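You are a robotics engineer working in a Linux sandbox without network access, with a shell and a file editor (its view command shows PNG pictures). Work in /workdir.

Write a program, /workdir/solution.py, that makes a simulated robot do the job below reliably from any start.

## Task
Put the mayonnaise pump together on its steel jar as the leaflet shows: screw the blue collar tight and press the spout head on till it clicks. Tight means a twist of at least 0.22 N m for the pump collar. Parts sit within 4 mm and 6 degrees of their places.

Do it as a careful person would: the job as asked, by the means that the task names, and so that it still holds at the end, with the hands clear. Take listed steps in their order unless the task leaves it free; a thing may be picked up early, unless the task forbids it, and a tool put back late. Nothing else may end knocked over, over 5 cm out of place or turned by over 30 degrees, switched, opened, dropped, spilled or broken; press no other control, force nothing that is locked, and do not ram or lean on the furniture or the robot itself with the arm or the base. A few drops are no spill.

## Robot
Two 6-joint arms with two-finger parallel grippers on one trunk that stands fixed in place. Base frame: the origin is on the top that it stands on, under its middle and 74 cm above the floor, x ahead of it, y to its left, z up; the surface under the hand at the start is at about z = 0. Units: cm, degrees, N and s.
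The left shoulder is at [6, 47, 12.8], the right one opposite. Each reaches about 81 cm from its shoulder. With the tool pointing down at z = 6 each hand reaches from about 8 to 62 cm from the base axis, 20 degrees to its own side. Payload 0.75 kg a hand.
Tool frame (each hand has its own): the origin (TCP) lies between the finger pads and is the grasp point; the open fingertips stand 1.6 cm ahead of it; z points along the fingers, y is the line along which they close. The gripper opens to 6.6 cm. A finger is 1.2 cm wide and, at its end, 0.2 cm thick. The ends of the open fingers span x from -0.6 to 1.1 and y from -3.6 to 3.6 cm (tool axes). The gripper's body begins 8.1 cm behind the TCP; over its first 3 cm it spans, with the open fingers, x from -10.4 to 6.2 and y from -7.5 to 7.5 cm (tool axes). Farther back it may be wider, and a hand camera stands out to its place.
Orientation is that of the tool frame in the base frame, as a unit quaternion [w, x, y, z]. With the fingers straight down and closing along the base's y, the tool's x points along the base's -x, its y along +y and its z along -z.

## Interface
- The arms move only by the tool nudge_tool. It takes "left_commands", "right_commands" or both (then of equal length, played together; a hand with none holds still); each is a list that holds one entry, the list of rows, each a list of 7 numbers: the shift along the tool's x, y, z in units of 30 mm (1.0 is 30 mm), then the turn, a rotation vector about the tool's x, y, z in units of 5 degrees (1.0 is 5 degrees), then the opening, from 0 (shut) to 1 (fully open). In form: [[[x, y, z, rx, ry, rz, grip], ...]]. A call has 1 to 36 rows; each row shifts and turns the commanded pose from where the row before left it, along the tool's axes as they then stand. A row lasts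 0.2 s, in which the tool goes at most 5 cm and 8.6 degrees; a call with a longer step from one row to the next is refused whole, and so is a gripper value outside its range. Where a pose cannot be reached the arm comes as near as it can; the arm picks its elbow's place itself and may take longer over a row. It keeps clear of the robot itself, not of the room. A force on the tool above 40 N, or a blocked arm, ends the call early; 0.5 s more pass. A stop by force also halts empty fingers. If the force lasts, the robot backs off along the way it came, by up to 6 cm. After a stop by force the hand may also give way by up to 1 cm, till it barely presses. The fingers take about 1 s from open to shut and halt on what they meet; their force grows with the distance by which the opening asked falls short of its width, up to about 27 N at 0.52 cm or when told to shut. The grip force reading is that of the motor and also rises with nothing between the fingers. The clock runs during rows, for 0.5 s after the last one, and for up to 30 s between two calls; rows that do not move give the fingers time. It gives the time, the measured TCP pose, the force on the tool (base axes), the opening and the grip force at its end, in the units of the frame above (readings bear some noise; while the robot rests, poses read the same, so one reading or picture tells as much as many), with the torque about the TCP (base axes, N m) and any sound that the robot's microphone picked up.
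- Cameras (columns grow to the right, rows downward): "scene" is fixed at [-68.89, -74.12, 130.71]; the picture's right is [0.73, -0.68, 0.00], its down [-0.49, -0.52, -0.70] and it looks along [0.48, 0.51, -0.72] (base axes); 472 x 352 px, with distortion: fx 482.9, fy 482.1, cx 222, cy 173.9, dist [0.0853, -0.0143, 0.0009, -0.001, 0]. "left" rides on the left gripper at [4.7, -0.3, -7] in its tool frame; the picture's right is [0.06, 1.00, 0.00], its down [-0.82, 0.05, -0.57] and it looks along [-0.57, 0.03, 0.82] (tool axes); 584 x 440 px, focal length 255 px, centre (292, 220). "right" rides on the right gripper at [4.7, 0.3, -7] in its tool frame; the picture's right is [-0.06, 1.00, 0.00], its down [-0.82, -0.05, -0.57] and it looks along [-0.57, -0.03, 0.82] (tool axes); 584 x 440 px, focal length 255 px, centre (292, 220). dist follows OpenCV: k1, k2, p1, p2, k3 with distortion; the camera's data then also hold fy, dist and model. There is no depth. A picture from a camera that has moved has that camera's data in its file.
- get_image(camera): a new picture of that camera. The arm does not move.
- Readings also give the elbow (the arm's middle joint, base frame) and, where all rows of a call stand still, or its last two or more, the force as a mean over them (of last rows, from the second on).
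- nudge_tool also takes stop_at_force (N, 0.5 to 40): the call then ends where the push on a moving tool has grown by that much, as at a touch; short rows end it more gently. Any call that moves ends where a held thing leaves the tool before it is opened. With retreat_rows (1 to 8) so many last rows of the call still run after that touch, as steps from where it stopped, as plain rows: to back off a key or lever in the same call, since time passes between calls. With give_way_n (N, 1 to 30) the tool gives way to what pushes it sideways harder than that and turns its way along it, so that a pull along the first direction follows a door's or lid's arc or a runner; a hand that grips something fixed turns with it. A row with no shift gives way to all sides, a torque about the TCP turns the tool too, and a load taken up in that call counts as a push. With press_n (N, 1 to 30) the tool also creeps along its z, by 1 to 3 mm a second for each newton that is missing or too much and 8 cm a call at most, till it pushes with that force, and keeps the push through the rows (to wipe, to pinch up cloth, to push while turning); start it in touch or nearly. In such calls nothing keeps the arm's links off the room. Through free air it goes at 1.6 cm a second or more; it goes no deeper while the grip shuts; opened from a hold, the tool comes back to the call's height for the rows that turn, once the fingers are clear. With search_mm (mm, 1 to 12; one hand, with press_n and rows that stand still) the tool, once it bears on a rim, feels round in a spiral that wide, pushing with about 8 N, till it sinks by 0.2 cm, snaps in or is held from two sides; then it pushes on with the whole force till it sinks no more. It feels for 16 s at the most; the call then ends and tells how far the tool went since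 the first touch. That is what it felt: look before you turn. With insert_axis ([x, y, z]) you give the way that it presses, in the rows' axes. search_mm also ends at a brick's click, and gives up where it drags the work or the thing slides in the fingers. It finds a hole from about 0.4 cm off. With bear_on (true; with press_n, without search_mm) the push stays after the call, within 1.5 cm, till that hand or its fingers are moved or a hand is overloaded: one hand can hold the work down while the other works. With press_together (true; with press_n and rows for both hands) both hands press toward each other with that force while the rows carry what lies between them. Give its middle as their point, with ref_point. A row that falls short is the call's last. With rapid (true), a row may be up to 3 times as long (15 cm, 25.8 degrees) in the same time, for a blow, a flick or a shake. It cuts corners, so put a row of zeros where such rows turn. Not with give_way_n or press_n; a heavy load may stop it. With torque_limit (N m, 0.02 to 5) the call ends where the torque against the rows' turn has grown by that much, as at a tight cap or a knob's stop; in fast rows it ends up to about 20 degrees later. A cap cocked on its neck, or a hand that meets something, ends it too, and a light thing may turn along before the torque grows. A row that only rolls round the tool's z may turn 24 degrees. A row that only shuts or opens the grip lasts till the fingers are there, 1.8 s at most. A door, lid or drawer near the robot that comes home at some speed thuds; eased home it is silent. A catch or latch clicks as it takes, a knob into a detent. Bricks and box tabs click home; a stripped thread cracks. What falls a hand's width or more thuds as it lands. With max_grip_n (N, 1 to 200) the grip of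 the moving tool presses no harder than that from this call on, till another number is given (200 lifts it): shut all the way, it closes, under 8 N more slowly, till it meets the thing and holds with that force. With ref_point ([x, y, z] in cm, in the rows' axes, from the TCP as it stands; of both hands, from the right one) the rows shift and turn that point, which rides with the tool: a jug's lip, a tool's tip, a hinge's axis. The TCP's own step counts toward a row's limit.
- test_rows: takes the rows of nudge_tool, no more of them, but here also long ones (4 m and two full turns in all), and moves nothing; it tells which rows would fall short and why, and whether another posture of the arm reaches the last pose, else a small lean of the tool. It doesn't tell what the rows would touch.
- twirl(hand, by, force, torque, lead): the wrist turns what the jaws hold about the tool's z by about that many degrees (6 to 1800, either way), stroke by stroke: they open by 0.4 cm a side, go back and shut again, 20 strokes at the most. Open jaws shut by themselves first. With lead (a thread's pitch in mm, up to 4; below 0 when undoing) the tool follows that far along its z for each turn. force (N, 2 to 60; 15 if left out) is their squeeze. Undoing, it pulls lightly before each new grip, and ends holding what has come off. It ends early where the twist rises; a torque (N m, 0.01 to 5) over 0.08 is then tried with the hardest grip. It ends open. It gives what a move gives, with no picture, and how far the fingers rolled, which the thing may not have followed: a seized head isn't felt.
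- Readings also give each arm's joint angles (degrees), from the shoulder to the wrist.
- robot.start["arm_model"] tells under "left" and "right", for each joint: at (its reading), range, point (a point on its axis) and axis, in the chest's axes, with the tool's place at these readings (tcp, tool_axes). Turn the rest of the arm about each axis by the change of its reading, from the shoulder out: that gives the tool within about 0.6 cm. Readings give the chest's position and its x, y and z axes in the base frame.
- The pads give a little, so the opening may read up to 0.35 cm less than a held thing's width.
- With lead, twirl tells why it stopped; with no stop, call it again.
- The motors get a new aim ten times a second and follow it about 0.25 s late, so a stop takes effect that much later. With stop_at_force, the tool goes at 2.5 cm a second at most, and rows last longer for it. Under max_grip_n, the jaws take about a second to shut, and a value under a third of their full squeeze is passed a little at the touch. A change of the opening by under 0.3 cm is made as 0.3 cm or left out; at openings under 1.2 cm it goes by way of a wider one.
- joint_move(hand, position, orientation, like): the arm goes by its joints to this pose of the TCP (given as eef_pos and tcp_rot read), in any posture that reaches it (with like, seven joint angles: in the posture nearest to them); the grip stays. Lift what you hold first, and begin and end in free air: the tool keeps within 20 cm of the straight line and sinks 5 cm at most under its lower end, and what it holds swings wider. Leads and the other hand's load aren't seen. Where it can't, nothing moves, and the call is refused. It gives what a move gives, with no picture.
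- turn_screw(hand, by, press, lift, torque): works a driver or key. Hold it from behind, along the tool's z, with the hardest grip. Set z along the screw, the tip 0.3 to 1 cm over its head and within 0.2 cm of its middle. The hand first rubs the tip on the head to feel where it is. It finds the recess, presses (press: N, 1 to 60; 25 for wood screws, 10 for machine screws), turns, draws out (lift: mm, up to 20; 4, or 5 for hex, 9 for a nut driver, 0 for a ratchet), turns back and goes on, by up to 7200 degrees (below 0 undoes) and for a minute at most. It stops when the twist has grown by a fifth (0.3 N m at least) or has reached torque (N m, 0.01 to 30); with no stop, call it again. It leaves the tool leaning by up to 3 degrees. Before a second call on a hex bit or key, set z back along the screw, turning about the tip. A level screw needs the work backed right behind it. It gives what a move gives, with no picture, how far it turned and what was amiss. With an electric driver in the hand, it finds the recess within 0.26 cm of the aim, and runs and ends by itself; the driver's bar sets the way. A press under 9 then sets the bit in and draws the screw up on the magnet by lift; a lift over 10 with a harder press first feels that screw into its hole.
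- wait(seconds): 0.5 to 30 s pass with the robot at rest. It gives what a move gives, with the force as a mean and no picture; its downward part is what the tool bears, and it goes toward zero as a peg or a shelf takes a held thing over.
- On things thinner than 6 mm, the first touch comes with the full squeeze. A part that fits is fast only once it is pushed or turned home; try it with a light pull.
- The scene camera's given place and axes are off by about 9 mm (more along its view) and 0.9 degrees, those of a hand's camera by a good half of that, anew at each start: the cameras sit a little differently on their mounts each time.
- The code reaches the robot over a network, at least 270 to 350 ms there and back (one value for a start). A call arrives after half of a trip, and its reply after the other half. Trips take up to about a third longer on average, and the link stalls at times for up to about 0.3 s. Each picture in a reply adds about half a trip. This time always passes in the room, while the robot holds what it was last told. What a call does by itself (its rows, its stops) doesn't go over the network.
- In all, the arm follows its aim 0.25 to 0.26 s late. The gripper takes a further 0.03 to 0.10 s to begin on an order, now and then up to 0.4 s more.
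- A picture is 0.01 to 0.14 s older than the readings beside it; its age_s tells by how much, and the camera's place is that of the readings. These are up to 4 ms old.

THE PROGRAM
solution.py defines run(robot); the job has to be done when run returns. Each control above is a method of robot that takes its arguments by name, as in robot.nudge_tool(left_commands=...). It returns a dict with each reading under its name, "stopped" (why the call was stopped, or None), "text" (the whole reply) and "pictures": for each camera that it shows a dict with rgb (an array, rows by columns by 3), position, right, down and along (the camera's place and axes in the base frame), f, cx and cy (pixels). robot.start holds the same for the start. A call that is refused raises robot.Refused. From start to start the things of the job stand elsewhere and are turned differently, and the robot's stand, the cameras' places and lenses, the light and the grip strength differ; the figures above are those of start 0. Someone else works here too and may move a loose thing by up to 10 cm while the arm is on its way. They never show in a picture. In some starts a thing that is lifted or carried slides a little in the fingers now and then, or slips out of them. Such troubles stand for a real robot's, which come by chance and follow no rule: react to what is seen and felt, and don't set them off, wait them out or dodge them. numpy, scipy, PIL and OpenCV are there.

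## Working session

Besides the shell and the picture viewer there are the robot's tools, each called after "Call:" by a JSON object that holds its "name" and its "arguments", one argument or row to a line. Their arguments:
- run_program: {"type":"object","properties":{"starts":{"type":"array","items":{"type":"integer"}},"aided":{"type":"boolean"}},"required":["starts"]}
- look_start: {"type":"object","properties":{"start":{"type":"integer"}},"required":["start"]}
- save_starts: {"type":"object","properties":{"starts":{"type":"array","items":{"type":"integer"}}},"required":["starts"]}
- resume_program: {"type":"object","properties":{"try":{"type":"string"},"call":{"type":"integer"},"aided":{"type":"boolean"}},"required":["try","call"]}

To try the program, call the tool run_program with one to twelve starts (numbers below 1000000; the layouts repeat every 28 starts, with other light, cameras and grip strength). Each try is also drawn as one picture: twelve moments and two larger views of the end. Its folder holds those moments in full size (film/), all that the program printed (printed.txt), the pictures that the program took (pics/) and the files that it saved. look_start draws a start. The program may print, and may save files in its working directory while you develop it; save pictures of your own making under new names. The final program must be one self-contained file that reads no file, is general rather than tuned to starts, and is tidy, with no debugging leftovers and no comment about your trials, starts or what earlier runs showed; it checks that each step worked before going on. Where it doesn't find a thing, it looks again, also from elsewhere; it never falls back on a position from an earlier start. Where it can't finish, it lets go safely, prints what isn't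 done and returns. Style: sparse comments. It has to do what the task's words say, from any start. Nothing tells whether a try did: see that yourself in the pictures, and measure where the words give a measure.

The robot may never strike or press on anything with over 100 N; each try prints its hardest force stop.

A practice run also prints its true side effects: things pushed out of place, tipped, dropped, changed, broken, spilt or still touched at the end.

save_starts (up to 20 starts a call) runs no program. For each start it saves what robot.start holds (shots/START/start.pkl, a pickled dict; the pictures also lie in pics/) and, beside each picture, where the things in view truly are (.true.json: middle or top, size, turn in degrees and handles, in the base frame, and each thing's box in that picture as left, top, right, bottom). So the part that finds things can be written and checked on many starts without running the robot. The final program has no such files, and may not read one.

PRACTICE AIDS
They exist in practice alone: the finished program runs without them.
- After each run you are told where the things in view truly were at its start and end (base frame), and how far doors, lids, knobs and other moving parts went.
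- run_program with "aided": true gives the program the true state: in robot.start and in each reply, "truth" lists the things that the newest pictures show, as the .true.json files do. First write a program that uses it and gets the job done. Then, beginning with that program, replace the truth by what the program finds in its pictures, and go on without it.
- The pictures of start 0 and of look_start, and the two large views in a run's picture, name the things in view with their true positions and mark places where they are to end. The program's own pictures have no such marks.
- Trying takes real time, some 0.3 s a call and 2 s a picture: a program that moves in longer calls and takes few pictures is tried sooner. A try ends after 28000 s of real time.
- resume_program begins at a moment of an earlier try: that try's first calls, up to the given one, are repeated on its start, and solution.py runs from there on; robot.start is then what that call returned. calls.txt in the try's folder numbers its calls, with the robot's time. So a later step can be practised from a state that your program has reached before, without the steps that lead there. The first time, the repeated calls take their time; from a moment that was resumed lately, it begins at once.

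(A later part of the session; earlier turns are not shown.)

```bash
mkdir -p /workdir/src; cd /workdir/src; cat > p1_geom.py <<'E'
"""Assembles the mayonnaise pump: lid, barrel, ball, spring, plunger, collar, spout head.

Lengths are in cm, joint angles in degrees. A pose is a 4 x 4 matrix.
"""
import cv2
import numpy as np

EX, EY, EZ = np.eye(3)


class Trouble(Exception):
    """A step did not work out."""


# ---------------------------------------------------------------- geometry

def norm(v):
    return np.linalg.norm(v, axis=-1)


def unit(v):
    return v / (norm(v)[..., None] + 1e-12)


def wrap(angle, period=360.0):
    return (angle + period / 2) % period - period / 2


def exp_rot(v):
    return cv2.Rodrigues(np.asarray(v, float))[0]


def log_rot(rot):
    v = np.array([rot[2, 1] - rot[1, 2], rot[0, 2] - rot[2, 0], rot[1, 0] - rot[0, 1]]) / 2
    cos = (np.trace(rot) - 1) / 2
    if cos < -0.99:
        return cv2.Rodrigues(np.ascontiguousarray(rot))[0].ravel()
    return unit(v) * np.arctan2(norm(v), cos)


def rot_z(deg):
    c, s = np.cos(np.radians(deg)), np.sin(np.radians(deg))
    return np.array([[c, -s, 0], [s, c, 0], [0, 0, 1]])


def rot_y(deg):
    c, s = np.cos(np.radians(deg)), np.sin(np.radians(deg))
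    return np.array([[c, 0, s], [0, 1, 0], [-s, 0, c]])


def quat_rot(q):
    q = unit(np.array(q, float))
    return exp_rot(unit(q[1:]) * 2 * np.arctan2(norm(q[1:]), q[0]))


def pose(at=(0, 0, 0), rot=np.eye(3)):
    m = np.eye(4)
    m[:3, :3], m[:3, 3] = rot, at
    return m


def inverse(m):
    return pose(-m[:3, :3].T @ m[:3, 3], m[:3, :3].T)


def apply(m, points):
    return np.asarray(points, float) @ m[:3, :3].T + m[:3, 3]


def shifted(m, by):
    return pose(m[:3, 3] + by, m[:3, :3])


def heading(v):
    return np.degrees(np.arctan2(v[1], v[0]))


def yaw_of(m):
    return heading(m[:3, 0])


def lean_of(m):
    return np.degrees(np.arccos(np.clip(m[2, 2], -1, 1)))


def swing(a, b):
    """The shortest rotation that takes direction a to direction b."""
    axis = np.cross(a, b)
    return exp_rot(unit(axis) * np.arctan2(norm(axis), a @ b))


def facing(azimuth, tilt):
    """Tool axes: the camera looks toward azimuth, the fingers lean that way by tilt."""
    return rot_z(azimuth) @ rot_y(180 - tilt)


class Chain:
    """One arm's kinematics: base turn, shoulder, elbow, forearm roll, wrist, tool roll."""

    BEND = 11.31
    LOW = np.array([-170, -100, 16, -170, 14, -171.0])
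    HIGH = np.array([170, 67, 170, 170, 123, 171.0])

    def __init__(self, model, chest):
        points = np.array(model["point"], float)
        self.shoulder = points[1] + chest
        self.upper = norm(points[3] - points[1])
        self.fore = norm(points[5] - points[3])
        self.hand = norm(model["tcp"] - points[5])

    def links(self, q):
        """The tool's pose, and each joint's axis and a point on it."""
        base = rot_z(q[0])
        elbow = self.shoulder + self.upper * (base @ rot_y(q[1] + self.BEND))[:, 2]
        fore = base @ rot_y(q[1] + q[2])
        wrist = elbow + self.fore * fore[:, 2]
        rolled = fore @ rot_z(q[3])
        rot = rolled @ rot_y(q[4]) @ rot_z(q[5])
        axes = np.array([EZ, base[:, 1], base[:, 1], fore[:, 2], rolled[:, 1], rot[:, 2]])
        points = np.array([self.shoulder, self.shoulder, elbow, wrist, wrist, wrist])
        return pose(wrist + self.hand * rot[:, 2], rot), axes, points

    def forward(self, q):
        return self.links(q)[0]

    def solve(self, tool):
        """Joint angles for a tool pose; out of reach the elbow comes out straight."""
        w = tool[:3, 3] - self.hand * tool[:3, 2] - self.shoulder
        d = min(norm(w), self.upper + self.fore - 1e-3)
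        up = np.degrees(np.arccos(w[2] / norm(w)))
        near, far = (np.degrees(np.arccos(np.clip((a * a + d * d - b * b) / (2 * a * d), -1, 1)))
                     for a, b in ((self.upper, self.fore), (self.fore, self.upper)))
        shoulder = up - near - self.BEND
        m = (rot_z(heading(w)) @ rot_y(up + far)).T @ tool[:3, :3]
        wrist = np.degrees([np.arctan2(m[1, 2], m[0, 2]), np.arccos(np.clip(m[2, 2], -1, 1)),
                            np.arctan2(m[2, 1], -m[2, 0])])
        return np.array([heading(w), shoulder, up + far - shoulder, *wrist])

    def margin(self, q):
        return min((q - self.LOW).min(), (self.HIGH - q).min())
E
cat > p2_arm.py <<'E'


# ---------------------------------------------------------------- motors

class Motors:
    """Drives one arm in terms of its motor angles and makes up for the joints' friction."""

    FULL = 6.6

    def __init__(self, robot, side, on_reply):
        self.robot, self.side, self.on_reply = robot, side, on_reply
        self.chain = Chain(robot.start["arm_model"][side], np.array(robot.start["chest position"]))
        self.read(robot.start)
        self.grip = min(1.0, self.opening / self.FULL)
        self.rebase()

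    def read(self, reply):
        key = self.side + "_"
        self.q = self.chain.solve(pose(reply[key + "eef_pos"], quat_rot(reply[key + "tcp_rot"])))
        self.opening = reply[key + "opening"]
        self.squeeze = reply[key + "gripper_force"]
        self.force = np.array(reply.get(key + "mean force", reply[key + "ft_force"]))
        self.torque = np.array(reply[key + "torque"])

    def rebase(self):
        self.aim = self.chain.forward(self.q)
        self.bias = np.zeros(6)

    def band(self, q):
        """How far each joint's aim has to lead it before it moves."""
        out = norm((self.chain.links(q)[2][3] - self.chain.shoulder)[:2])
        return np.array([0.27, np.clip(0.014 * out - 0.02, 0.25, 0.7), 0.55, 0.08, 0.08, 0.2])

    def send(self, aims, grips, **options):
        """Plays commanded tool poses, one a row."""
        rows = []
        for aim, grip in zip(aims, grips):
            step = inverse(self.aim) @ aim
            turn = np.degrees(log_rot(step[:3, :3]))
            rows.append([float(v) for v in (*step[:3, 3] / 3, *turn / 5, grip)])
            self.aim = aim
        self.grip = grips[-1]
        reply = self.robot.nudge_tool(**{self.side + "_commands": [rows]}, **options)
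        self.on_reply(reply)
        if reply["stopped"]:
            self.rebase()
        return reply

    def follow(self, path, grip=None, **options):
        """Leads the joints along a list of motor angles, one entry a row."""
        grip = self.grip if grip is None else grip
        path = np.array(path)
        band, last, way, leads = self.band(path[-1]), self.q.copy(), np.zeros(6), []
        for q in path:
            moving = abs(q - last) > 0.025
            way = np.where(moving, np.sign(q - last), way)
            last = np.where(moving, q, last)
            leads.append(q + self.bias + way * band)
        before, lead = self.q, leads[-1]
        leads += [lead, lead - way * band * np.array([0.7, 0.7, 0.7, 0, 0, 0.7])]
        aims = [self.chain.forward(q) for q in leads]
        for k in range(0, len(aims), 36):
            reply = self.send(aims[k:k + 36], [grip] * len(aims[k:k + 36]), **options)
            if reply["stopped"]:
                return reply
        seen = lead - self.q - way * band
        went = (way * (self.q - before) > 0.04) | (len(path) > 3) & (way != 0)
        bound = np.clip(self.bias, lead - self.q - band + 0.1 * (way > 0), lead - self.q + band - 0.1 * (way < 0))
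        self.bias = np.where(went, seen, bound)
        return reply
E
cd ..; cat src/p1_geom.py src/p2_arm.py - > solution.py <<'E'
import pickle
np.set_printoptions(precision=2,suppress=True,linewidth=200)
def run(robot):
    M={}
    def rep(r):
        for m in M.values(): m.read(r)
    for h in ('left','right'): M[h]=Motors(robot,h,rep)
    def go(m,T,step=2):
        q1=m.chain.solve(T);n=int(max(1,np.ceil(abs(q1-m.q).max()/4),np.ceil(norm(T[:3,3]-m.chain.forward(m.q)[:3,3])/step)))
        return m.follow([m.q+(q1-m.q)*(k+1)/n for k in range(n)])
    rs=np.random.RandomState(1);log=[]
    go(M['right'],pose([22,-30,28],facing(40,0)))
    for h,p,o in [('left',[17,0,19],facing(-70,15)),('left',[17,25,10],facing(-60,0)),('left',[24,30,24],facing(-60,0)),('right',[17,0,19],facing(70,15))]:
        m=M[h];go(m,pose(p,o));E=[]
        if p[0]==24: continue
        for k in range(10):
            T=pose(p+rs.uniform(-1,1,3)*[.3,.3,.8],o);e=[]
            for i in range(5):
                q0=m.q;b=m.bias;go(m,T);e.append(m.chain.forward(m.q)[:3,3]-T[:3,3]);log.append((h,q0,m.chain.solve(T),m.q,b))
            E.append(e)
        E=np.array(E);print(h,p,'rms per iteration (mm)',(10*np.sqrt((E**2).mean(0))).round(2).tolist())
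    pickle.dump(log,open('log.pkl','wb'))
E
```

```text
(no output)
```

Call:
{"name": "run_program", "arguments": {
  "starts": [0,1]
}}

```text
start 0: the program ran to its end; ended at 246 s after 155 calls; force stops 0; side effects: none; picture: runs/007_start0/film.png
truly, at the start (base frame, cm): pump jar middle [16.1, 3.6, 5.2], turned -104.0 degrees; pump lid middle [19.3, 27.8, 2.5], turned -93.0 degrees; pump barrel middle [20.0, -23.0, 6.5], turned -90.0 degrees; pump spring middle [20.0, -17.0, 3.3], turned -90.0 degrees; pump plunger middle [13.5, -23.0, 3.8], turned -90.0 degrees; pump collar middle [9.4, 28.4, 1.9], turned -93.0 degrees; spout head middle [15.4, 17.5, 1.9], turned -93.0 degrees; mayonnaise pump leaflet middle [43.8, 0.6, 13.3], turned -99.0 degrees; draining stand middle [17.0, -20.0, 2.7], turned -90.0 degrees; draining board middle [16.1, 24.5, 0.4], turned -93.0 degrees
truly, at the end (base frame, cm): pump jar middle [16.1, 3.6, 5.2], turned -104.0 degrees; pump lid middle [19.3, 27.8, 2.5], turned -93.0 degrees; pump barrel middle [20.0, -23.0, 6.5], turned -90.0 degrees; pump spring middle [20.0, -17.0, 3.3], turned -90.0 degrees; pump plunger middle [13.5, -23.0, 3.8], turned -90.0 degrees; pump collar middle [9.4, 28.4, 1.9], turned -93.0 degrees; spout head middle [15.4, 17.5, 1.9], turned -93.0 degrees; draining board middle [16.1, 24.5, 0.4], turned -93.0 degrees; draining stand middle [17.0, -20.0, 2.7], turned -90.0 degrees; mayonnaise pump leaflet middle [43.8, 0.6, 13.3], turned -99.0 degrees
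left [17, 0, 19] rms per iteration (mm) [[1.74, 0.95, 1.28], [1.31, 1.19, 0.82], [1.03, 0.68, 1.5], [1.04, 0.58, 1.06], [0.8, 0.94, 1.12]]
left [17, 25, 10] rms per iteration (mm) [[0.97, 0.77, 0.96], [0.79, 1.13, 0.75], [0.97, 1.42, 0.93], [1.15, 1.74, 1.33], [0.71, 1.41, 1.09]]
right [17, 0, 19] rms per iteration (mm) [[0.89, 1.27, 1.55], [1.1, 0.93, 1.79], [1.16, 0.68, 1.52], [0.95, 0.98, 1.61], [0.94, 1.05, 1.07]]

start 1: the program ran to its end; ended at 238 s after 155 calls; force stops 0; side effects: none; picture: runs/007_start1/film.png
truly, at the start (base frame, cm): pump jar middle [18.3, 0.7, 5.2], turned -123.0 degrees; pump lid middle [19.8, 27.8, 2.5], turned -99.0 degrees; pump barrel middle [20.0, -23.0, 6.5], turned -90.0 degrees; valve ball middle [13.5, -17.0, 2.4], turned -90.0 degrees; pump spring middle [20.0, -17.0, 3.3], turned -90.0 degrees; pump plunger middle [13.5, -23.0, 3.8], turned -90.0 degrees; pump collar middle [10.0, 29.4, 1.9], turned -99.0 degrees; spout head middle [14.9, 18.0, 1.9], turned -99.0 degrees; mayonnaise pump leaflet middle [43.9, -4.3, 13.3], turned -99.0 degrees; draining stand middle [17.0, -20.0, 2.7], turned -90.0 degrees; draining board middle [16.3, 24.8, 0.4], turned -99.0 degrees
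truly, at the end (base frame, cm): pump jar middle [18.3, 0.7, 5.2], turned -123.0 degrees; pump lid middle [19.8, 27.8, 2.5], turned -99.0 degrees; pump barrel middle [20.0, -23.0, 6.5], turned -90.0 degrees; valve ball middle [13.5, -17.0, 2.4], turned -90.0 degrees; pump spring middle [20.0, -17.0, 3.3], turned -90.0 degrees; pump plunger middle [13.5, -23.0, 3.8], turned -90.0 degrees; pump collar middle [10.0, 29.4, 1.9], turned -99.0 degrees; spout head middle [14.9, 18.0, 1.9], turned -99.0 degrees; draining board middle [16.3, 24.8, 0.4], turned -99.0 degrees; draining stand middle [17.0, -20.0, 2.7], turned -90.0 degrees; mayonnaise pump leaflet middle [43.9, -4.3, 13.3], turned -99.0 degrees
left [17, 0, 19] rms per iteration (mm) [[1.2, 1.59, 1.62], [0.49, 1.26, 1.28], [0.88, 1.08, 2.32], [0.55, 0.99, 2.22], [0.47, 1.96, 2.52]]
left [17, 25, 10] rms per iteration (mm) [[0.92, 0.89, 1.18], [0.49, 1.49, 0.94], [0.91, 1.3, 0.81], [1.09, 1.76, 1.37], [0.9, 1.58, 1.37]]
right [17, 0, 19] rms per iteration (mm) [[1.31, 1.09, 2.36], [0.97, 0.68, 1.95], [1.04, 1.09, 2.07], [1.05, 1.51, 2.07], [0.94, 1.59, 1.66]]
```

```bash
cd /workdir; ls; ls src dev runs 2>/dev/null | head -80; cat src/p1_geom.py; cat src/p2_arm.py
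```

```text
dev
lay.py
pics
runs
shots
solution.py
src
start0
tmp
dev:
base0.py
fing.py
fr.py
fr2.py
geo1.py
geo2.py
geo3.py
kin.py
kin0.py
mont.py
vt.py

runs:
003_start1
004_start0
005_start0
006_start0
006_start1
007_start0
007_start1

src:
p1_geom.py
p2_arm.py
"""Assembles the mayonnaise pump: lid, barrel, ball, spring, plunger, collar, spout head.

Lengths are in cm, joint angles in degrees. A pose is a 4 x 4 matrix.
"""
import cv2
import numpy as np

EX, EY, EZ = np.eye(3)


class Trouble(Exception):
    """A step did not work out."""


# ---------------------------------------------------------------- geometry

def norm(v):
    return np.linalg.norm(v, axis=-1)


def unit(v):
    return v / (norm(v)[..., None] + 1e-12)


def wrap(angle, period=360.0):
    return (angle + period / 2) % period - period / 2


def exp_rot(v):
    return cv2.Rodrigues(np.asarray(v, float))[0]


def log_rot(rot):
    v = np.array([rot[2, 1] - rot[1, 2], rot[0, 2] - rot[2, 0], rot[1, 0] - rot[0, 1]]) / 2
    cos = (np.trace(rot) - 1) / 2
    if cos < -0.99:
        return cv2.Rodrigues(np.ascontiguousarray(rot))[0].ravel()
    return unit(v) * np.arctan2(norm(v), cos)


def rot_z(deg):
    c, s = np.cos(np.radians(deg)), np.sin(np.radians(deg))
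    return np.array([[c, -s, 0], [s, c, 0], [0, 0, 1]])


def rot_y(deg):
    c, s = np.cos(np.radians(deg)), np.sin(np.radians(deg))
    return np.array([[c, 0, s], [0, 1, 0], [-s, 0, c]])


def quat_rot(q):
    q = unit(np.array(q, float))
    return exp_rot(unit(q[1:]) * 2 * np.arctan2(norm(q[1:]), q[0]))


def pose(at=(0, 0, 0), rot=np.eye(3)):
    m = np.eye(4)
    m[:3, :3], m[:3, 3] = rot, at
    return m


def inverse(m):
    return pose(-m[:3, :3].T @ m[:3, 3], m[:3, :3].T)


def apply(m, points):
    return np.asarray(points, float) @ m[:3, :3].T + m[:3, 3]


def shifted(m, by):
    return pose(m[:3, 3] + by, m[:3, :3])


def heading(v):
    return np.degrees(np.arctan2(v[1], v[0]))


def yaw_of(m):
    return heading(m[:3, 0])


def lean_of(m):
    return np.degrees(np.arccos(np.clip(m[2, 2], -1, 1)))


def swing(a, b):
    """The shortest rotation that takes direction a to direction b."""
    axis = np.cross(a, b)
    return exp_rot(unit(axis) * np.arctan2(norm(axis), a @ b))


def facing(azimuth, tilt):
    """Tool axes: the camera looks toward azimuth, the fingers lean that way by tilt."""
    return rot_z(azimuth) @ rot_y(180 - tilt)


class Chain:
    """One arm's kinematics: base turn, shoulder, elbow, forearm roll, wrist, tool roll."""

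    BEND = 11.31
    LOW = np.array([-170, -100, 16, -170, 14, -171.0])
    HIGH = np.array([170, 67, 170, 170, 123, 171.0])

    def __init__(self, model, chest):
        points = np.array(model["point"], float)
        self.shoulder = points[1] + chest
        self.upper = norm(points[3] - points[1])
        self.fore = norm(points[5] - points[3])
        self.hand = norm(model["tcp"] - points[5])

    def links(self, q):
        """The tool's pose, and each joint's axis and a point on it."""
        base = rot_z(q[0])
        elbow = self.shoulder + self.upper * (base @ rot_y(q[1] + self.BEND))[:, 2]
        fore = base @ rot_y(q[1] + q[2])
        wrist = elbow + self.fore * fore[:, 2]
        rolled = fore @ rot_z(q[3])
        rot = rolled @ rot_y(q[4]) @ rot_z(q[5])
        axes = np.array([EZ, base[:, 1], base[:, 1], fore[:, 2], rolled[:, 1], rot[:, 2]])
        points = np.array([self.shoulder, self.shoulder, elbow, wrist, wrist, wrist])
        return pose(wrist + self.hand * rot[:, 2], rot), axes, points

    def forward(self, q):
        return self.links(q)[0]

    def solve(self, tool):
        """Joint angles for a tool pose; out of reach the elbow comes out straight."""
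        w = tool[:3, 3] - self.hand * tool[:3, 2] - self.shoulder
        d = min(norm(w), self.upper + self.fore - 1e-3)
        up = np.degrees(np.arccos(w[2] / norm(w)))
        near, far = (np.degrees(np.arccos(np.clip((a * a + d * d - b * b) / (2 * a * d), -1, 1)))
                     for a, b in ((self.upper, self.fore), (self.fore, self.upper)))
        shoulder = up - near - self.BEND
        m = (rot_z(heading(w)) @ rot_y(up + far)).T @ tool[:3, :3]
        wrist = np.degrees([np.arctan2(m[1, 2], m[0, 2]), np.arccos(np.clip(m[2, 2], -1, 1)),
                            np.arctan2(m[2, 1], -m[2, 0])])
        return np.array([heading(w), shoulder, up + far - shoulder, *wrist])

    def margin(self, q):
        return min((q - self.LOW).min(), (self.HIGH - q).min())


# ---------------------------------------------------------------- motors

class Motors:
    """Drives one arm in terms of its motor angles and makes up for the joints' friction."""

    FULL = 6.6

    def __init__(self, robot, side, on_reply):
        self.robot, self.side, self.on_reply = robot, side, on_reply
        self.chain = Chain(robot.start["arm_model"][side], np.array(robot.start["chest position"]))
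        self.read(robot.start)
        self.grip = min(1.0, self.opening / self.FULL)
        self.rebase()

    def read(self, reply):
        key = self.side + "_"
        self.q = self.chain.solve(pose(reply[key + "eef_pos"], quat_rot(reply[key + "tcp_rot"])))
        self.opening = reply[key + "opening"]
        self.squeeze = reply[key + "gripper_force"]
        self.force = np.array(reply.get(key + "mean force", reply[key + "ft_force"]))
        self.torque = np.array(reply[key + "torque"])

    def rebase(self):
        self.aim = self.chain.forward(self.q)
        self.bias = np.zeros(6)

    def band(self, q):
        """How far each joint's aim has to lead it before it moves."""
        out = norm((self.chain.links(q)[2][3] - self.chain.shoulder)[:2])
        return np.array([0.27, np.clip(0.014 * out - 0.02, 0.25, 0.7), 0.55, 0.08, 0.08, 0.2])

    def send(self, aims, grips, **options):
        """Plays commanded tool poses, one a row."""
        rows = []
        for aim, grip in zip(aims, grips):
            step = inverse(self.aim) @ aim
            turn = np.degrees(log_rot(step[:3, :3]))
            rows.append([float(v) for v in (*step[:3, 3] / 3, *turn / 5, grip)])
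            self.aim = aim
        self.grip = grips[-1]
        reply = self.robot.nudge_tool(**{self.side + "_commands": [rows]}, **options)
        self.on_reply(reply)
        if reply["stopped"]:
            self.rebase()
        return reply

    def follow(self, path, grip=None, **options):
        """Leads the joints along a list of motor angles, one entry a row."""
        grip = self.grip if grip is None else grip
        path = np.array(path)
        band, last, way, leads = self.band(path[-1]), self.q.copy(), np.zeros(6), []
        for q in path:
            moving = abs(q - last) > 0.025
            way = np.where(moving, np.sign(q - last), way)
            last = np.where(moving, q, last)
            leads.append(q + self.bias + way * band)
        before, lead = self.q, leads[-1]
        leads += [lead, lead - way * band * np.array([0.7, 0.7, 0.7, 0, 0, 0.7])]
        aims = [self.chain.forward(q) for q in leads]
        for k in range(0, len(aims), 36):
            reply = self.send(aims[k:k + 36], [grip] * len(aims[k:k + 36]), **options)
            if reply["stopped"]:
                return reply
        seen = lead - self.q - way * band
        went = (way * (self.q - before) > 0.04) | (len(path) > 3) & (way != 0)
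        bound = np.clip(self.bias, lead - self.q - band + 0.1 * (way > 0), lead - self.q + band - 0.1 * (way < 0))
        self.bias = np.where(went, seen, bound)
        return reply
```

```bash
cd /workdir; cat solution.py | tail -60; cat dev/vt.py; cat dev/mont.py
```

```text
    def send(self, aims, grips, **options):
        """Plays commanded tool poses, one a row."""
        rows = []
        for aim, grip in zip(aims, grips):
            step = inverse(self.aim) @ aim
            turn = np.degrees(log_rot(step[:3, :3]))
            rows.append([float(v) for v in (*step[:3, 3] / 3, *turn / 5, grip)])
            self.aim = aim
        self.grip = grips[-1]
        reply = self.robot.nudge_tool(**{self.side + "_commands": [rows]}, **options)
        self.on_reply(reply)
        if reply["stopped"]:
            self.rebase()
        return reply

    def follow(self, path, grip=None, **options):
        """Leads the joints along a list of motor angles, one entry a row."""
        grip = self.grip if grip is None else grip
        path = np.array(path)
        band, last, way, leads = self.band(path[-1]), self.q.copy(), np.zeros(6), []
        for q in path:
            moving = abs(q - last) > 0.025
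            way = np.where(moving, np.sign(q - last), way)
            last = np.where(moving, q, last)
            leads.append(q + self.bias + way * band)
        before, lead = self.q, leads[-1]
        leads += [lead, lead - way * band * np.array([0.7, 0.7, 0.7, 0, 0, 0.7])]
        aims = [self.chain.forward(q) for q in leads]
        for k in range(0, len(aims), 36):
            reply = self.send(aims[k:k + 36], [grip] * len(aims[k:k + 36]), **options)
            if reply["stopped"]:
                return reply
        seen = lead - self.q - way * band
        went = (way * (self.q - before) > 0.04) | (len(path) > 3) & (way != 0)
        bound = np.clip(self.bias, lead - self.q - band + 0.1 * (way > 0), lead - self.q + band - 0.1 * (way < 0))
        self.bias = np.where(went, seen, bound)
        return reply
import pickle
np.set_printoptions(precision=2,suppress=True,linewidth=200)
def run(robot):
    M={}
    def rep(r):
        for m in M.values(): m.read(r)
    for h in ('left','right'): M[h]=Motors(robot,h,rep)
    def go(m,T,step=2):
        q1=m.chain.solve(T);n=int(max(1,np.ceil(abs(q1-m.q).max()/4),np.ceil(norm(T[:3,3]-m.chain.forward(m.q)[:3,3])/step)))
        return m.follow([m.q+(q1-m.q)*(k+1)/n for k in range(n)])
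    rs=np.random.RandomState(1);log=[]
    go(M['right'],pose([22,-30,28],facing(40,0)))
    for h,p,o in [('left',[17,0,19],facing(-70,15)),('left',[17,25,10],facing(-60,0)),('left',[24,30,24],facing(-60,0)),('right',[17,0,19],facing(70,15))]:
        m=M[h];go(m,pose(p,o));E=[]
        if p[0]==24: continue
        for k in range(10):
            T=pose(p+rs.uniform(-1,1,3)*[.3,.3,.8],o);e=[]
            for i in range(5):
                q0=m.q;b=m.bias;go(m,T);e.append(m.chain.forward(m.q)[:3,3]-T[:3,3]);log.append((h,q0,m.chain.solve(T),m.q,b))
            E.append(e)
        E=np.array(E);print(h,p,'rms per iteration (mm)',(10*np.sqrt((E**2).mean(0))).round(2).tolist())
    pickle.dump(log,open('log.pkl','wb'))
import numpy as np, cv2, pickle, glob, json
from scipy.spatial.transform import Rotation as Rot
from scipy.optimize import least_squares
np.set_printoptions(precision=2,suppress=True,linewidth=200)
def quatR(q): return Rot.from_quat([q[1],q[2],q[3],q[0]]).as_matrix()
def rv(v): return cv2.Rodrigues(np.asarray(v,float))[0]
def Rz(a): return rv([0,0,np.radians(a)])
def rrect(a,b,r,z,ds=0.4):
    P=[];N=[]
    for k,(sx,sy) in enumerate([(1,1),(-1,1),(-1,-1),(1,-1)]):
        c=np.array([sx*(a-r),sy*(b-r)])
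        for t in (np.arange(5)+.5)/5*np.pi/2+k*np.pi/2:
            n=np.array([np.cos(t),np.sin(t)]);P.append(c+r*n);N.append(n)
    for s in (1,-1):
        for u in np.linspace(-1,1,int(2*a/ds)): P.append([u*(a-r),s*b]);N.append([0,s])
        for u in np.linspace(-1,1,int(2*b/ds)): P.append([s*a,u*(b-r)]);N.append([s,0])
    P=np.array(P,float);N=np.array(N,float)
    return np.c_[P,np.full(len(P),z)],np.c_[N,np.zeros(len(N))]
def circ(r,z,n=60):
    t=np.arange(n)*2*np.pi/n;N=np.c_[np.cos(t),np.sin(t),0*t]
    return N*r+[0,0,z],N
class View:
    def __init__(s,p):
        s.rgb=p['rgb'];im=s.rgb.astype(np.float32)
        s.R0=Rot.from_matrix(np.array([p['right'],p['down'],p['along']]).T).as_matrix();s.t0=np.array(p['position'],float)
        s.R=s.R0;s.t=s.t0
        s.f=p['f'];s.c=np.array([p['cx']-.5,p['cy']-.5])
        b=cv2.GaussianBlur(im,(0,0),0.7)
        s.ch={'g':b[...,1]-(b[...,0]+b[...,2])/2,'y':b.mean(2),'b':b[...,2]-(b[...,0]+b[...,1])/2}
        d=(cv2.GaussianBlur(im,(0,0),1.5).max(2)<48).astype(np.uint8);d[:140]=0
        s.mask=cv2.dilate(d,np.ones((7,7),np.uint8))
    def proj(s,P,R=None,t=None):
        Q=(P-(s.t if t is None else t))@(s.R if R is None else R)
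        return Q[:,:2]/np.maximum(Q[:,2:],.1)*s.f+s.c
def samp(im,uv): return cv2.remap(im,uv[...,0].astype(np.float32),uv[...,1].astype(np.float32),cv2.INTER_LINEAR,borderMode=cv2.BORDER_REPLICATE)
def search(v,P,N,ch,pol,rng,thr=3):
    uv=v.proj(P);T=np.cross([0,0,1],N) if N.shape[1]==3 else N[:,3:]
    N=N[:,:3]
    t=v.proj(P+.01*T)-uv;n=np.c_[t[:,1],-t[:,0]];n/=np.linalg.norm(n,axis=1,keepdims=True)+1e-12
    n*=np.sign(((v.proj(P+.01*N)-uv)*n).sum(1))[:,None]
    o=np.arange(-rng-1,rng+1.01,.5)
    g=uv[:,None]+o[None,:,None]*n[:,None];tt=np.c_[n[:,1],-n[:,0]][:,None]
    pr=sum(samp(v.ch[ch],g+k*tt) for k in(-1,0,1))/3
    d=(pr[:,2:]-pr[:,:-2]);d=np.abs(d) if pol==0 else d*pol;o=o[1:-1]
    k=np.argmax((d*np.exp(-.5*(o/rng)**2))[:,1:-1],1)+1;i=np.arange(len(k))
    a,b,c=d[i,k-1],d[i,k],d[i,k+1]
    off=o[k]+.5*np.clip(.5*(a-c)/np.minimum(a-2*b+c,-1e-6),-1,1)
    e=uv+off[:,None]*n
    ok=(b>thr)&(b>=a)&(b>=c)&(e>2).all(1)&(e[:,0]<581)&(e[:,1]<437)&(samp(v.mask,e[:,None])[:,0]==0)&((P-v.t)@v.R[:,2]>1)
    return e,n,ok
def load(run):
    L=pickle.load(open(glob.glob(f'/workdir/runs/{run}*/log.pkl')[0],'rb'));out=[];last={}
    for e in L:
        if e[0]=='go': last=e[4]
        if e[0]=='pic':
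            v=View(e[4]['pictures'][e[1]]);v.hand=e[1];v.read=last;v.truth={t['name']:t for t in e[4].get('truth',[])};v.cmd=e[2:4];out.append(v)
    return out
def side(v,c,z0,z1,w,S=70,gain=1):
    c=np.array([c[0],c[1],0.]);d=c-v.t;d[2]=0;D=np.linalg.norm(d);d/=D;u=np.cross(d,[0,0,1])
    X,Z=np.meshgrid(np.arange(-w,w,1/S),np.arange(z1,z0,-1/S))
    P=c+X[...,None]*u+Z[...,None]*np.array([0,0,1])
    uv=v.proj(P.reshape(-1,3)).reshape(*X.shape,2).astype(np.float32)
    im=cv2.remap(v.rgb,uv[...,0],uv[...,1],cv2.INTER_CUBIC);im=(255*(im/255.)**(1/gain)).astype(np.uint8)
    for z in np.arange(np.ceil(z0*2)/2,z1,.5):
        y=int((z1-z)*S);cv2.line(im,(0,y),(14 if z%1==0 else 7,y),(255,255,0));cv2.line(im,(int(w*S)-3,y),(int(w*S)+3,y),(255,0,0))
        if z%1==0: cv2.putText(im,str(int(z)),(16,y+4),0,.4,(255,255,0))
    for x in np.arange(-np.floor(w),w,.5): cv2.line(im,(int((x+w)*S),0),(int((x+w)*S),10 if x%1==0 else 5),(255,255,0))
    cv2.putText(im,f'D{D:.1f} h{v.t[2]:.1f}',(30,25),0,.45,(255,0,0))
    return im
def tile(ims,out,cols=None):
    cols=cols or len(ims);h=max(i.shape[0] for i in ims)
    rows=[np.hstack([np.pad(i,((0,h-i.shape[0]),(0,2),(0,0))) for i in ims[k:k+cols]]) for k in range(0,len(ims),cols)]
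    w=max(r.shape[1] for r in rows)
    cv2.imwrite(out,np.vstack([np.pad(r,((0,2),(0,w-r.shape[1]),(0,0))) for r in rows])[...,::-1])
import sys
from PIL import Image, ImageDraw
import os
def mont(files,out,cols=3,scale=1):
    ims=[Image.open(f).convert('RGB') for f in files]
    w=int(max(i.width for i in ims)*scale);h=int(max(i.height for i in ims)*scale)
    rows=(len(ims)+cols-1)//cols
    W=Image.new('RGB',(w*cols,h*rows))
    for k,(i,f) in enumerate(zip(ims,files)):
        if scale!=1:i=i.resize((int(i.width*scale),int(i.height*scale)),Image.LANCZOS)
        ImageDraw.Draw(i).text((3,3),os.path.basename(f),fill=(255,255,0))
        W.paste(i,((k%cols)*w,(k//cols)*h))
    W.save(out)
if __name__=='__main__':
    mont(sys.argv[3:],'/workdir/tmp/m.png',int(sys.argv[1]),float(sys.argv[2]))
```

View /workdir/start0/pics/000_scene.png

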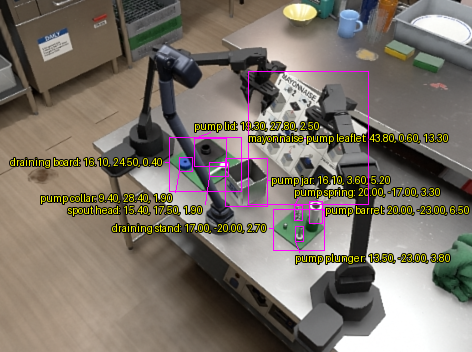

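```bash
cd /workdir; ls runs/005_start0 runs/005_start0/pics runs/004_start0/pics; cat dev/fing.py; cat dev/kin0.py; cat dev/geo3.py
```

```text
runs/004_start0/pics:
000_left.json
000_left.png
000_right.json
000_right.png
000_scene.json
000_scene.png
002_right.json
002_right.png
005_left.json
005_left.png
007_left.json
007_left.png
010_left.json
010_left.png
012_left.json
012_left.png
015_left.json
015_left.png
017_left.json
017_left.png
020_left.json
020_left.png
022_left.json
022_left.png
025_left.json
025_left.png
027_right.json
027_right.png
030_right.json
030_right.png
032_right.json
032_right.png
035_right.json
035_right.png
037_right.json
037_right.png
040_right.json
040_right.png
042_right.json
042_right.png
045_right.json
045_right.png
047_right.json
047_right.png
050_right.json
050_right.png

runs/005_start0:
calls.txt
film
film.png
log.pkl
pics
printed.txt
solution.py

runs/005_start0/pics:
000_left.json
000_left.png
000_right.json
000_right.png
000_scene.json
000_scene.png
004_right.json
004_right.png
006_right.json
006_right.png
009_right.json
009_right.png
010_left.json
010_left.png
012_right.json
012_right.png
013_left.json
013_left.png
016_left.json
016_left.png
020_right.json
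020_right.png
022_right.json
022_right.png
025_right.json
025_right.png
027_right.json
027_right.png
030_right.json
030_right.png
032_right.json
032_right.png
035_right.json
035_right.png
037_right.json
037_right.png
040_right.json
040_right.png
042_right.json
042_right.png
045_right.json
045_right.png
049_right.json
049_right.png
051_right.json
051_right.png
055_right.json
055_right.png
058_right.json
058_right.png
063_left.json
063_left.png
066_left.json
066_left.png
068_left.json
068_left.png
071_left.json
071_left.png
073_left.json
073_left.png
076_left.json
076_left.png
078_left.json
078_left.png
081_left.json
081_left.png
083_left.json
083_left.png
086_left.json
086_left.png
088_left.json
088_left.png
091_left.json
091_left.png
093_left.json
093_left.png
from vt import *
def mk(rgb,p,read,h):
    v=View(p);R=quatR(read[h+'_tcp_rot']);t=np.array(read[h+'_eef_pos'])
    v.R0=R.T@v.R0;v.t0=R.T@(v.t0-t);v.w=read[h+'_opening'];v.mask[:]=0;v.hand=h
    v.ch['y']=np.minimum(v.ch['y'],160);return v
Gs=[]
for s in range(28):
    d=pickle.load(open(f'/workdir/shots/{s}/start.pkl','rb'))
    for h in ('left','right'): Gs.append([mk(0,d['pictures'][h],d,h)])
L=pickle.load(open(glob.glob('/workdir/runs/005*/log.pkl')[0],'rb'))
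for e in L:
    if e[0]=='go':last=e[4]
    elif 1<last[e[1]+'_opening']<6: Gs[e[1]=='right'].append(mk(0,e[4]['pictures'][e[1]],last,e[1]))
print([v.w for v in Gs[0]+Gs[1]])
# lines: two points (x,dy,z), outward hint
Lm=np.array([[[.98,.25,1.3],[1.5,1.1,-1.0]],[[.8,0,1.55],[.15,0,1.55]],[[-.12,0.02,1.3],[-2.0,.45,-4.]],[[.9,.3,-2.4],[1.15,.4,-3.6]]])
out=np.array([[1,.5,.3],[0,0,1],[-1,-.3,0],[-1,0,0]],float);NS=[20,10,24,8]
def pts(Lm,w):
    P=[];N=[]
    for sg in(1,-1):
        for l,o,n in zip(Lm,out,NS):
            u=np.linspace(0,1,n)[:,None];p=l[0]+u*(l[1]-l[0])+[0,w/2,0]
            P.append(p*[1,sg,1]);N.append(np.tile(np.r_[o*[1,sg,1],(l[1]-l[0])*[1,sg,1]],(n,1)))
    return np.concatenate(P),np.concatenate(N)
def pose(v,x): return rv(x[:3])@v.R0,v.t0+x[3:]
def meas(v,x,Lm,rng):
    v.R,v.t=pose(v,x);P,N=pts(Lm,v.w);v.M=search(v,P,N,'y',1,rng,6)
def res(G,x,Lm):
    o=[]
    for v in G:
        e,n,ok=v.M;o.append((((v.proj(pts(Lm,v.w)[0],*pose(v,x))-e)*n).sum(1))*ok)
    return np.concatenate(o)
X=np.zeros((len(Gs),6));sg=np.r_[[.006]*3,[.3]*3]
def coarse(G):
    v=G[0];gy,gx=np.gradient(cv2.GaussianBlur(v.ch['y'],(0,0),2));best=(-1e9,0)
    P,N=pts(Lm,v.w)
    for d in np.stack(np.meshgrid(*[np.arange(-.8,.81,.16)]*3),-1).reshape(-1,3):
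        uv=v.proj(P,v.R0,v.t0+d);t=v.proj(P+.01*N[:,3:],v.R0,v.t0+d)-uv;n=np.c_[t[:,1],-t[:,0]];n/=np.linalg.norm(n,axis=1,keepdims=True)
        n*=np.sign(((v.proj(P+.01*N[:,:3],v.R0,v.t0+d)-uv)*n).sum(1))[:,None]
        s=np.clip(samp(gx,uv[None])[0]*n[:,0]+samp(gy,uv[None])[0]*n[:,1],-5,10).sum()
        if s>best[0]:best=(s,d)
    return best[1]
for it,rng in enumerate([8,6,5,4,0,6,4,3,3,2,2,2,2]):
    if it in(0,4):
        for i,G in enumerate(Gs): X[i]=np.r_[0,0,0,coarse(G)]
        if not rng: continue
    for i,G in enumerate(Gs):
        for v in G: meas(v,X[i],Lm,rng)
    for k in range(3):
        n=24+6*len(Gs);H=np.zeros((n,n));b=np.zeros(n);rr=[]
        for i,G in enumerate(Gs):
            z=np.r_[Lm.ravel(),X[i]];f=lambda z:res(G,z[24:],z[:24].reshape(4,2,3));r=f(z);rr.append(r[r!=0])
            J=np.array([(f(z+1e-5*d)-r)/1e-5 for d in np.eye(30)]).T;w=1/(1+(r/max(.4,rng/4))**2)/.5**2*(1+4*(i<2))
            ix=np.r_[:24,24+6*i:30+6*i];H[np.ix_(ix,ix)]+=J.T@(J*w[:,None]);b[ix]+=J.T@(w*r)
            H[ix[24:],ix[24:]]+=1/sg**2;b[ix[24:]]+=X[i]/sg**2
        D=np.full((4,2,3),100. if it<7 else 3.);D[[0,2,3],:,2]=1e8;D[1,:,0]=1e8;H[range(24),range(24)]+=D.ravel()
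        d=-np.linalg.solve(H,b);Lm=Lm+d[:24].reshape(4,2,3);X+=d[24:].reshape(-1,6)
    print(np.median(np.abs(np.concatenate(rr))),np.round(Lm.reshape(4,6),3).tolist())
print(np.degrees(X[:,:3].std(0)),X[:,3:].std(0),X[:,3:].mean(0));print(X[:2],[int((np.abs(r)<.7).sum()) for r in rr])
ims=[]
for i in (0,1):
    for j in(0,2):
        v=Gs[i][j];im=cv2.resize((255*(v.rgb/255)**.6).astype(np.uint8)[130:400,100:484],None,fx=2,fy=2)
        for p in v.proj(pts(Lm,v.w)[0],*pose(v,X[i])): cv2.circle(im,(int((p[0]-100+.5)*2),int((p[1]-130+.5)*2)),1,(255,0,0),-1)
        ims.append(im)
tile(ims,'/workdir/tmp/m.png',2)
from geo1 import *
V,g=pickle.load(open('/workdir/tmp/use2.pkl','rb'))
st=pickle.load(open('/workdir/shots/0/start.pkl','rb'))
def fk(h,q):
    m=st['arm_model'][h];R=np.eye(3);t=np.zeros(3);ax=[];pt=[]
    for i in range(7):
        a=np.array(m['axis'][i]);p=np.array(m['point'][i])+[0,0,12.8]
        ax.append(R@a);pt.append(R@p+t)
        Ri=rv(a*np.radians(q[i]-m['at'][i]));t=t+R@(p-Ri@p);R=R@Ri
    return R@(np.array(m['tcp'])+[0,0,12.8])+t,R@np.array(m['tool_axes']).T,np.array(ax),np.array(pt)
J=[0,1,3,4,5,6]
for h in ('left','right'):
    W=[v for v in V if v.hand==h and v.n>100];A=[];B=[]
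    for v in W:
        q=v.read[h+'_joint angles'];p,R,ax,pt=fk(h,q)
        pr=np.array(v.read[h+'_eef_pos']);Rr=quatR(v.read[h+'_tcp_rot'])
        w=v.x[:3];dt=v.x[3:]+np.cross(w,pr-v.t0)
        print(h,np.array(q)[J],'fk-read',p-pr,'w',np.degrees(w),'w_tool',np.degrees(Rr.T@w),'dTCP',dt,'tool',Rr.T@dt)
        Jq=np.array([np.r_[ax[i],np.cross(ax[i],v.t0-pt[i])] for i in J]).T
        Jc=np.block([[Rr,np.zeros((3,3))],[np.zeros((3,3)),Rr]])
        tau=np.array([ax[i]@np.cross(pr-10*Rr[:,2]-pt[i],[0,0,-1])/50 for i in J])
        A.append(np.c_[Jq,Jc,(Jq*tau)[:,[1,2,3,4]]]);B.append(v.x)
    A=np.array(A);B=np.array(B);wt=np.r_[[20]*3,[1]*3]
    for n in (12,16):
        M=(A[:,:,:n]*wt[:,None]).reshape(-1,n);pri=np.diag(np.r_[[.05]*6,[.01]*3,[.5]*3,[.05]*4][:n]**-1*.05)
        x=np.linalg.lstsq(np.r_[M,pri],np.r_[(B*wt).ravel(),np.zeros(n)],rcond=None)[0]
        r=B-A[:,:,:n]@x;print(np.degrees(x[:9]),x[9:12],np.degrees(x[12:]),'rms',np.degrees(r[:,:3].std(0)),r[:,3:].std(0))
from geo1 import *
V,g=pickle.load(open('/workdir/tmp/use2.pkl','rb'))
def near(p): return min(V,key=lambda v:np.linalg.norm(v.cmd[0]-p))
a=near([24,-27,12]);b=near([10,-26,10]);c=near([12.5,-15,8])
l1=[v for v in V if abs(v.cmd[0]-[19.3,28,7]).max()<.01][0];l2=near([14,20,8]);l3=near([11,28,7])
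tile([side(a,(20,-23),3.5,13,2.6),side(a,(20,-17),0,7,1.8,90),side(a,(13.5,-23),0,7.5,1.8,90),side(b,(13.5,-23),0,7.5,1.8,90),side(b,(13.5,-17),0,4,1.5,90),
side(l1,(19.3,27.85),0,7,3,90,2),side(l2,(18.7,17.3),-1,5.5,3,90),side(l3,(9.28,28.39),-1,6.5,3.2,90)],'/workdir/tmp/m.png',5)
```

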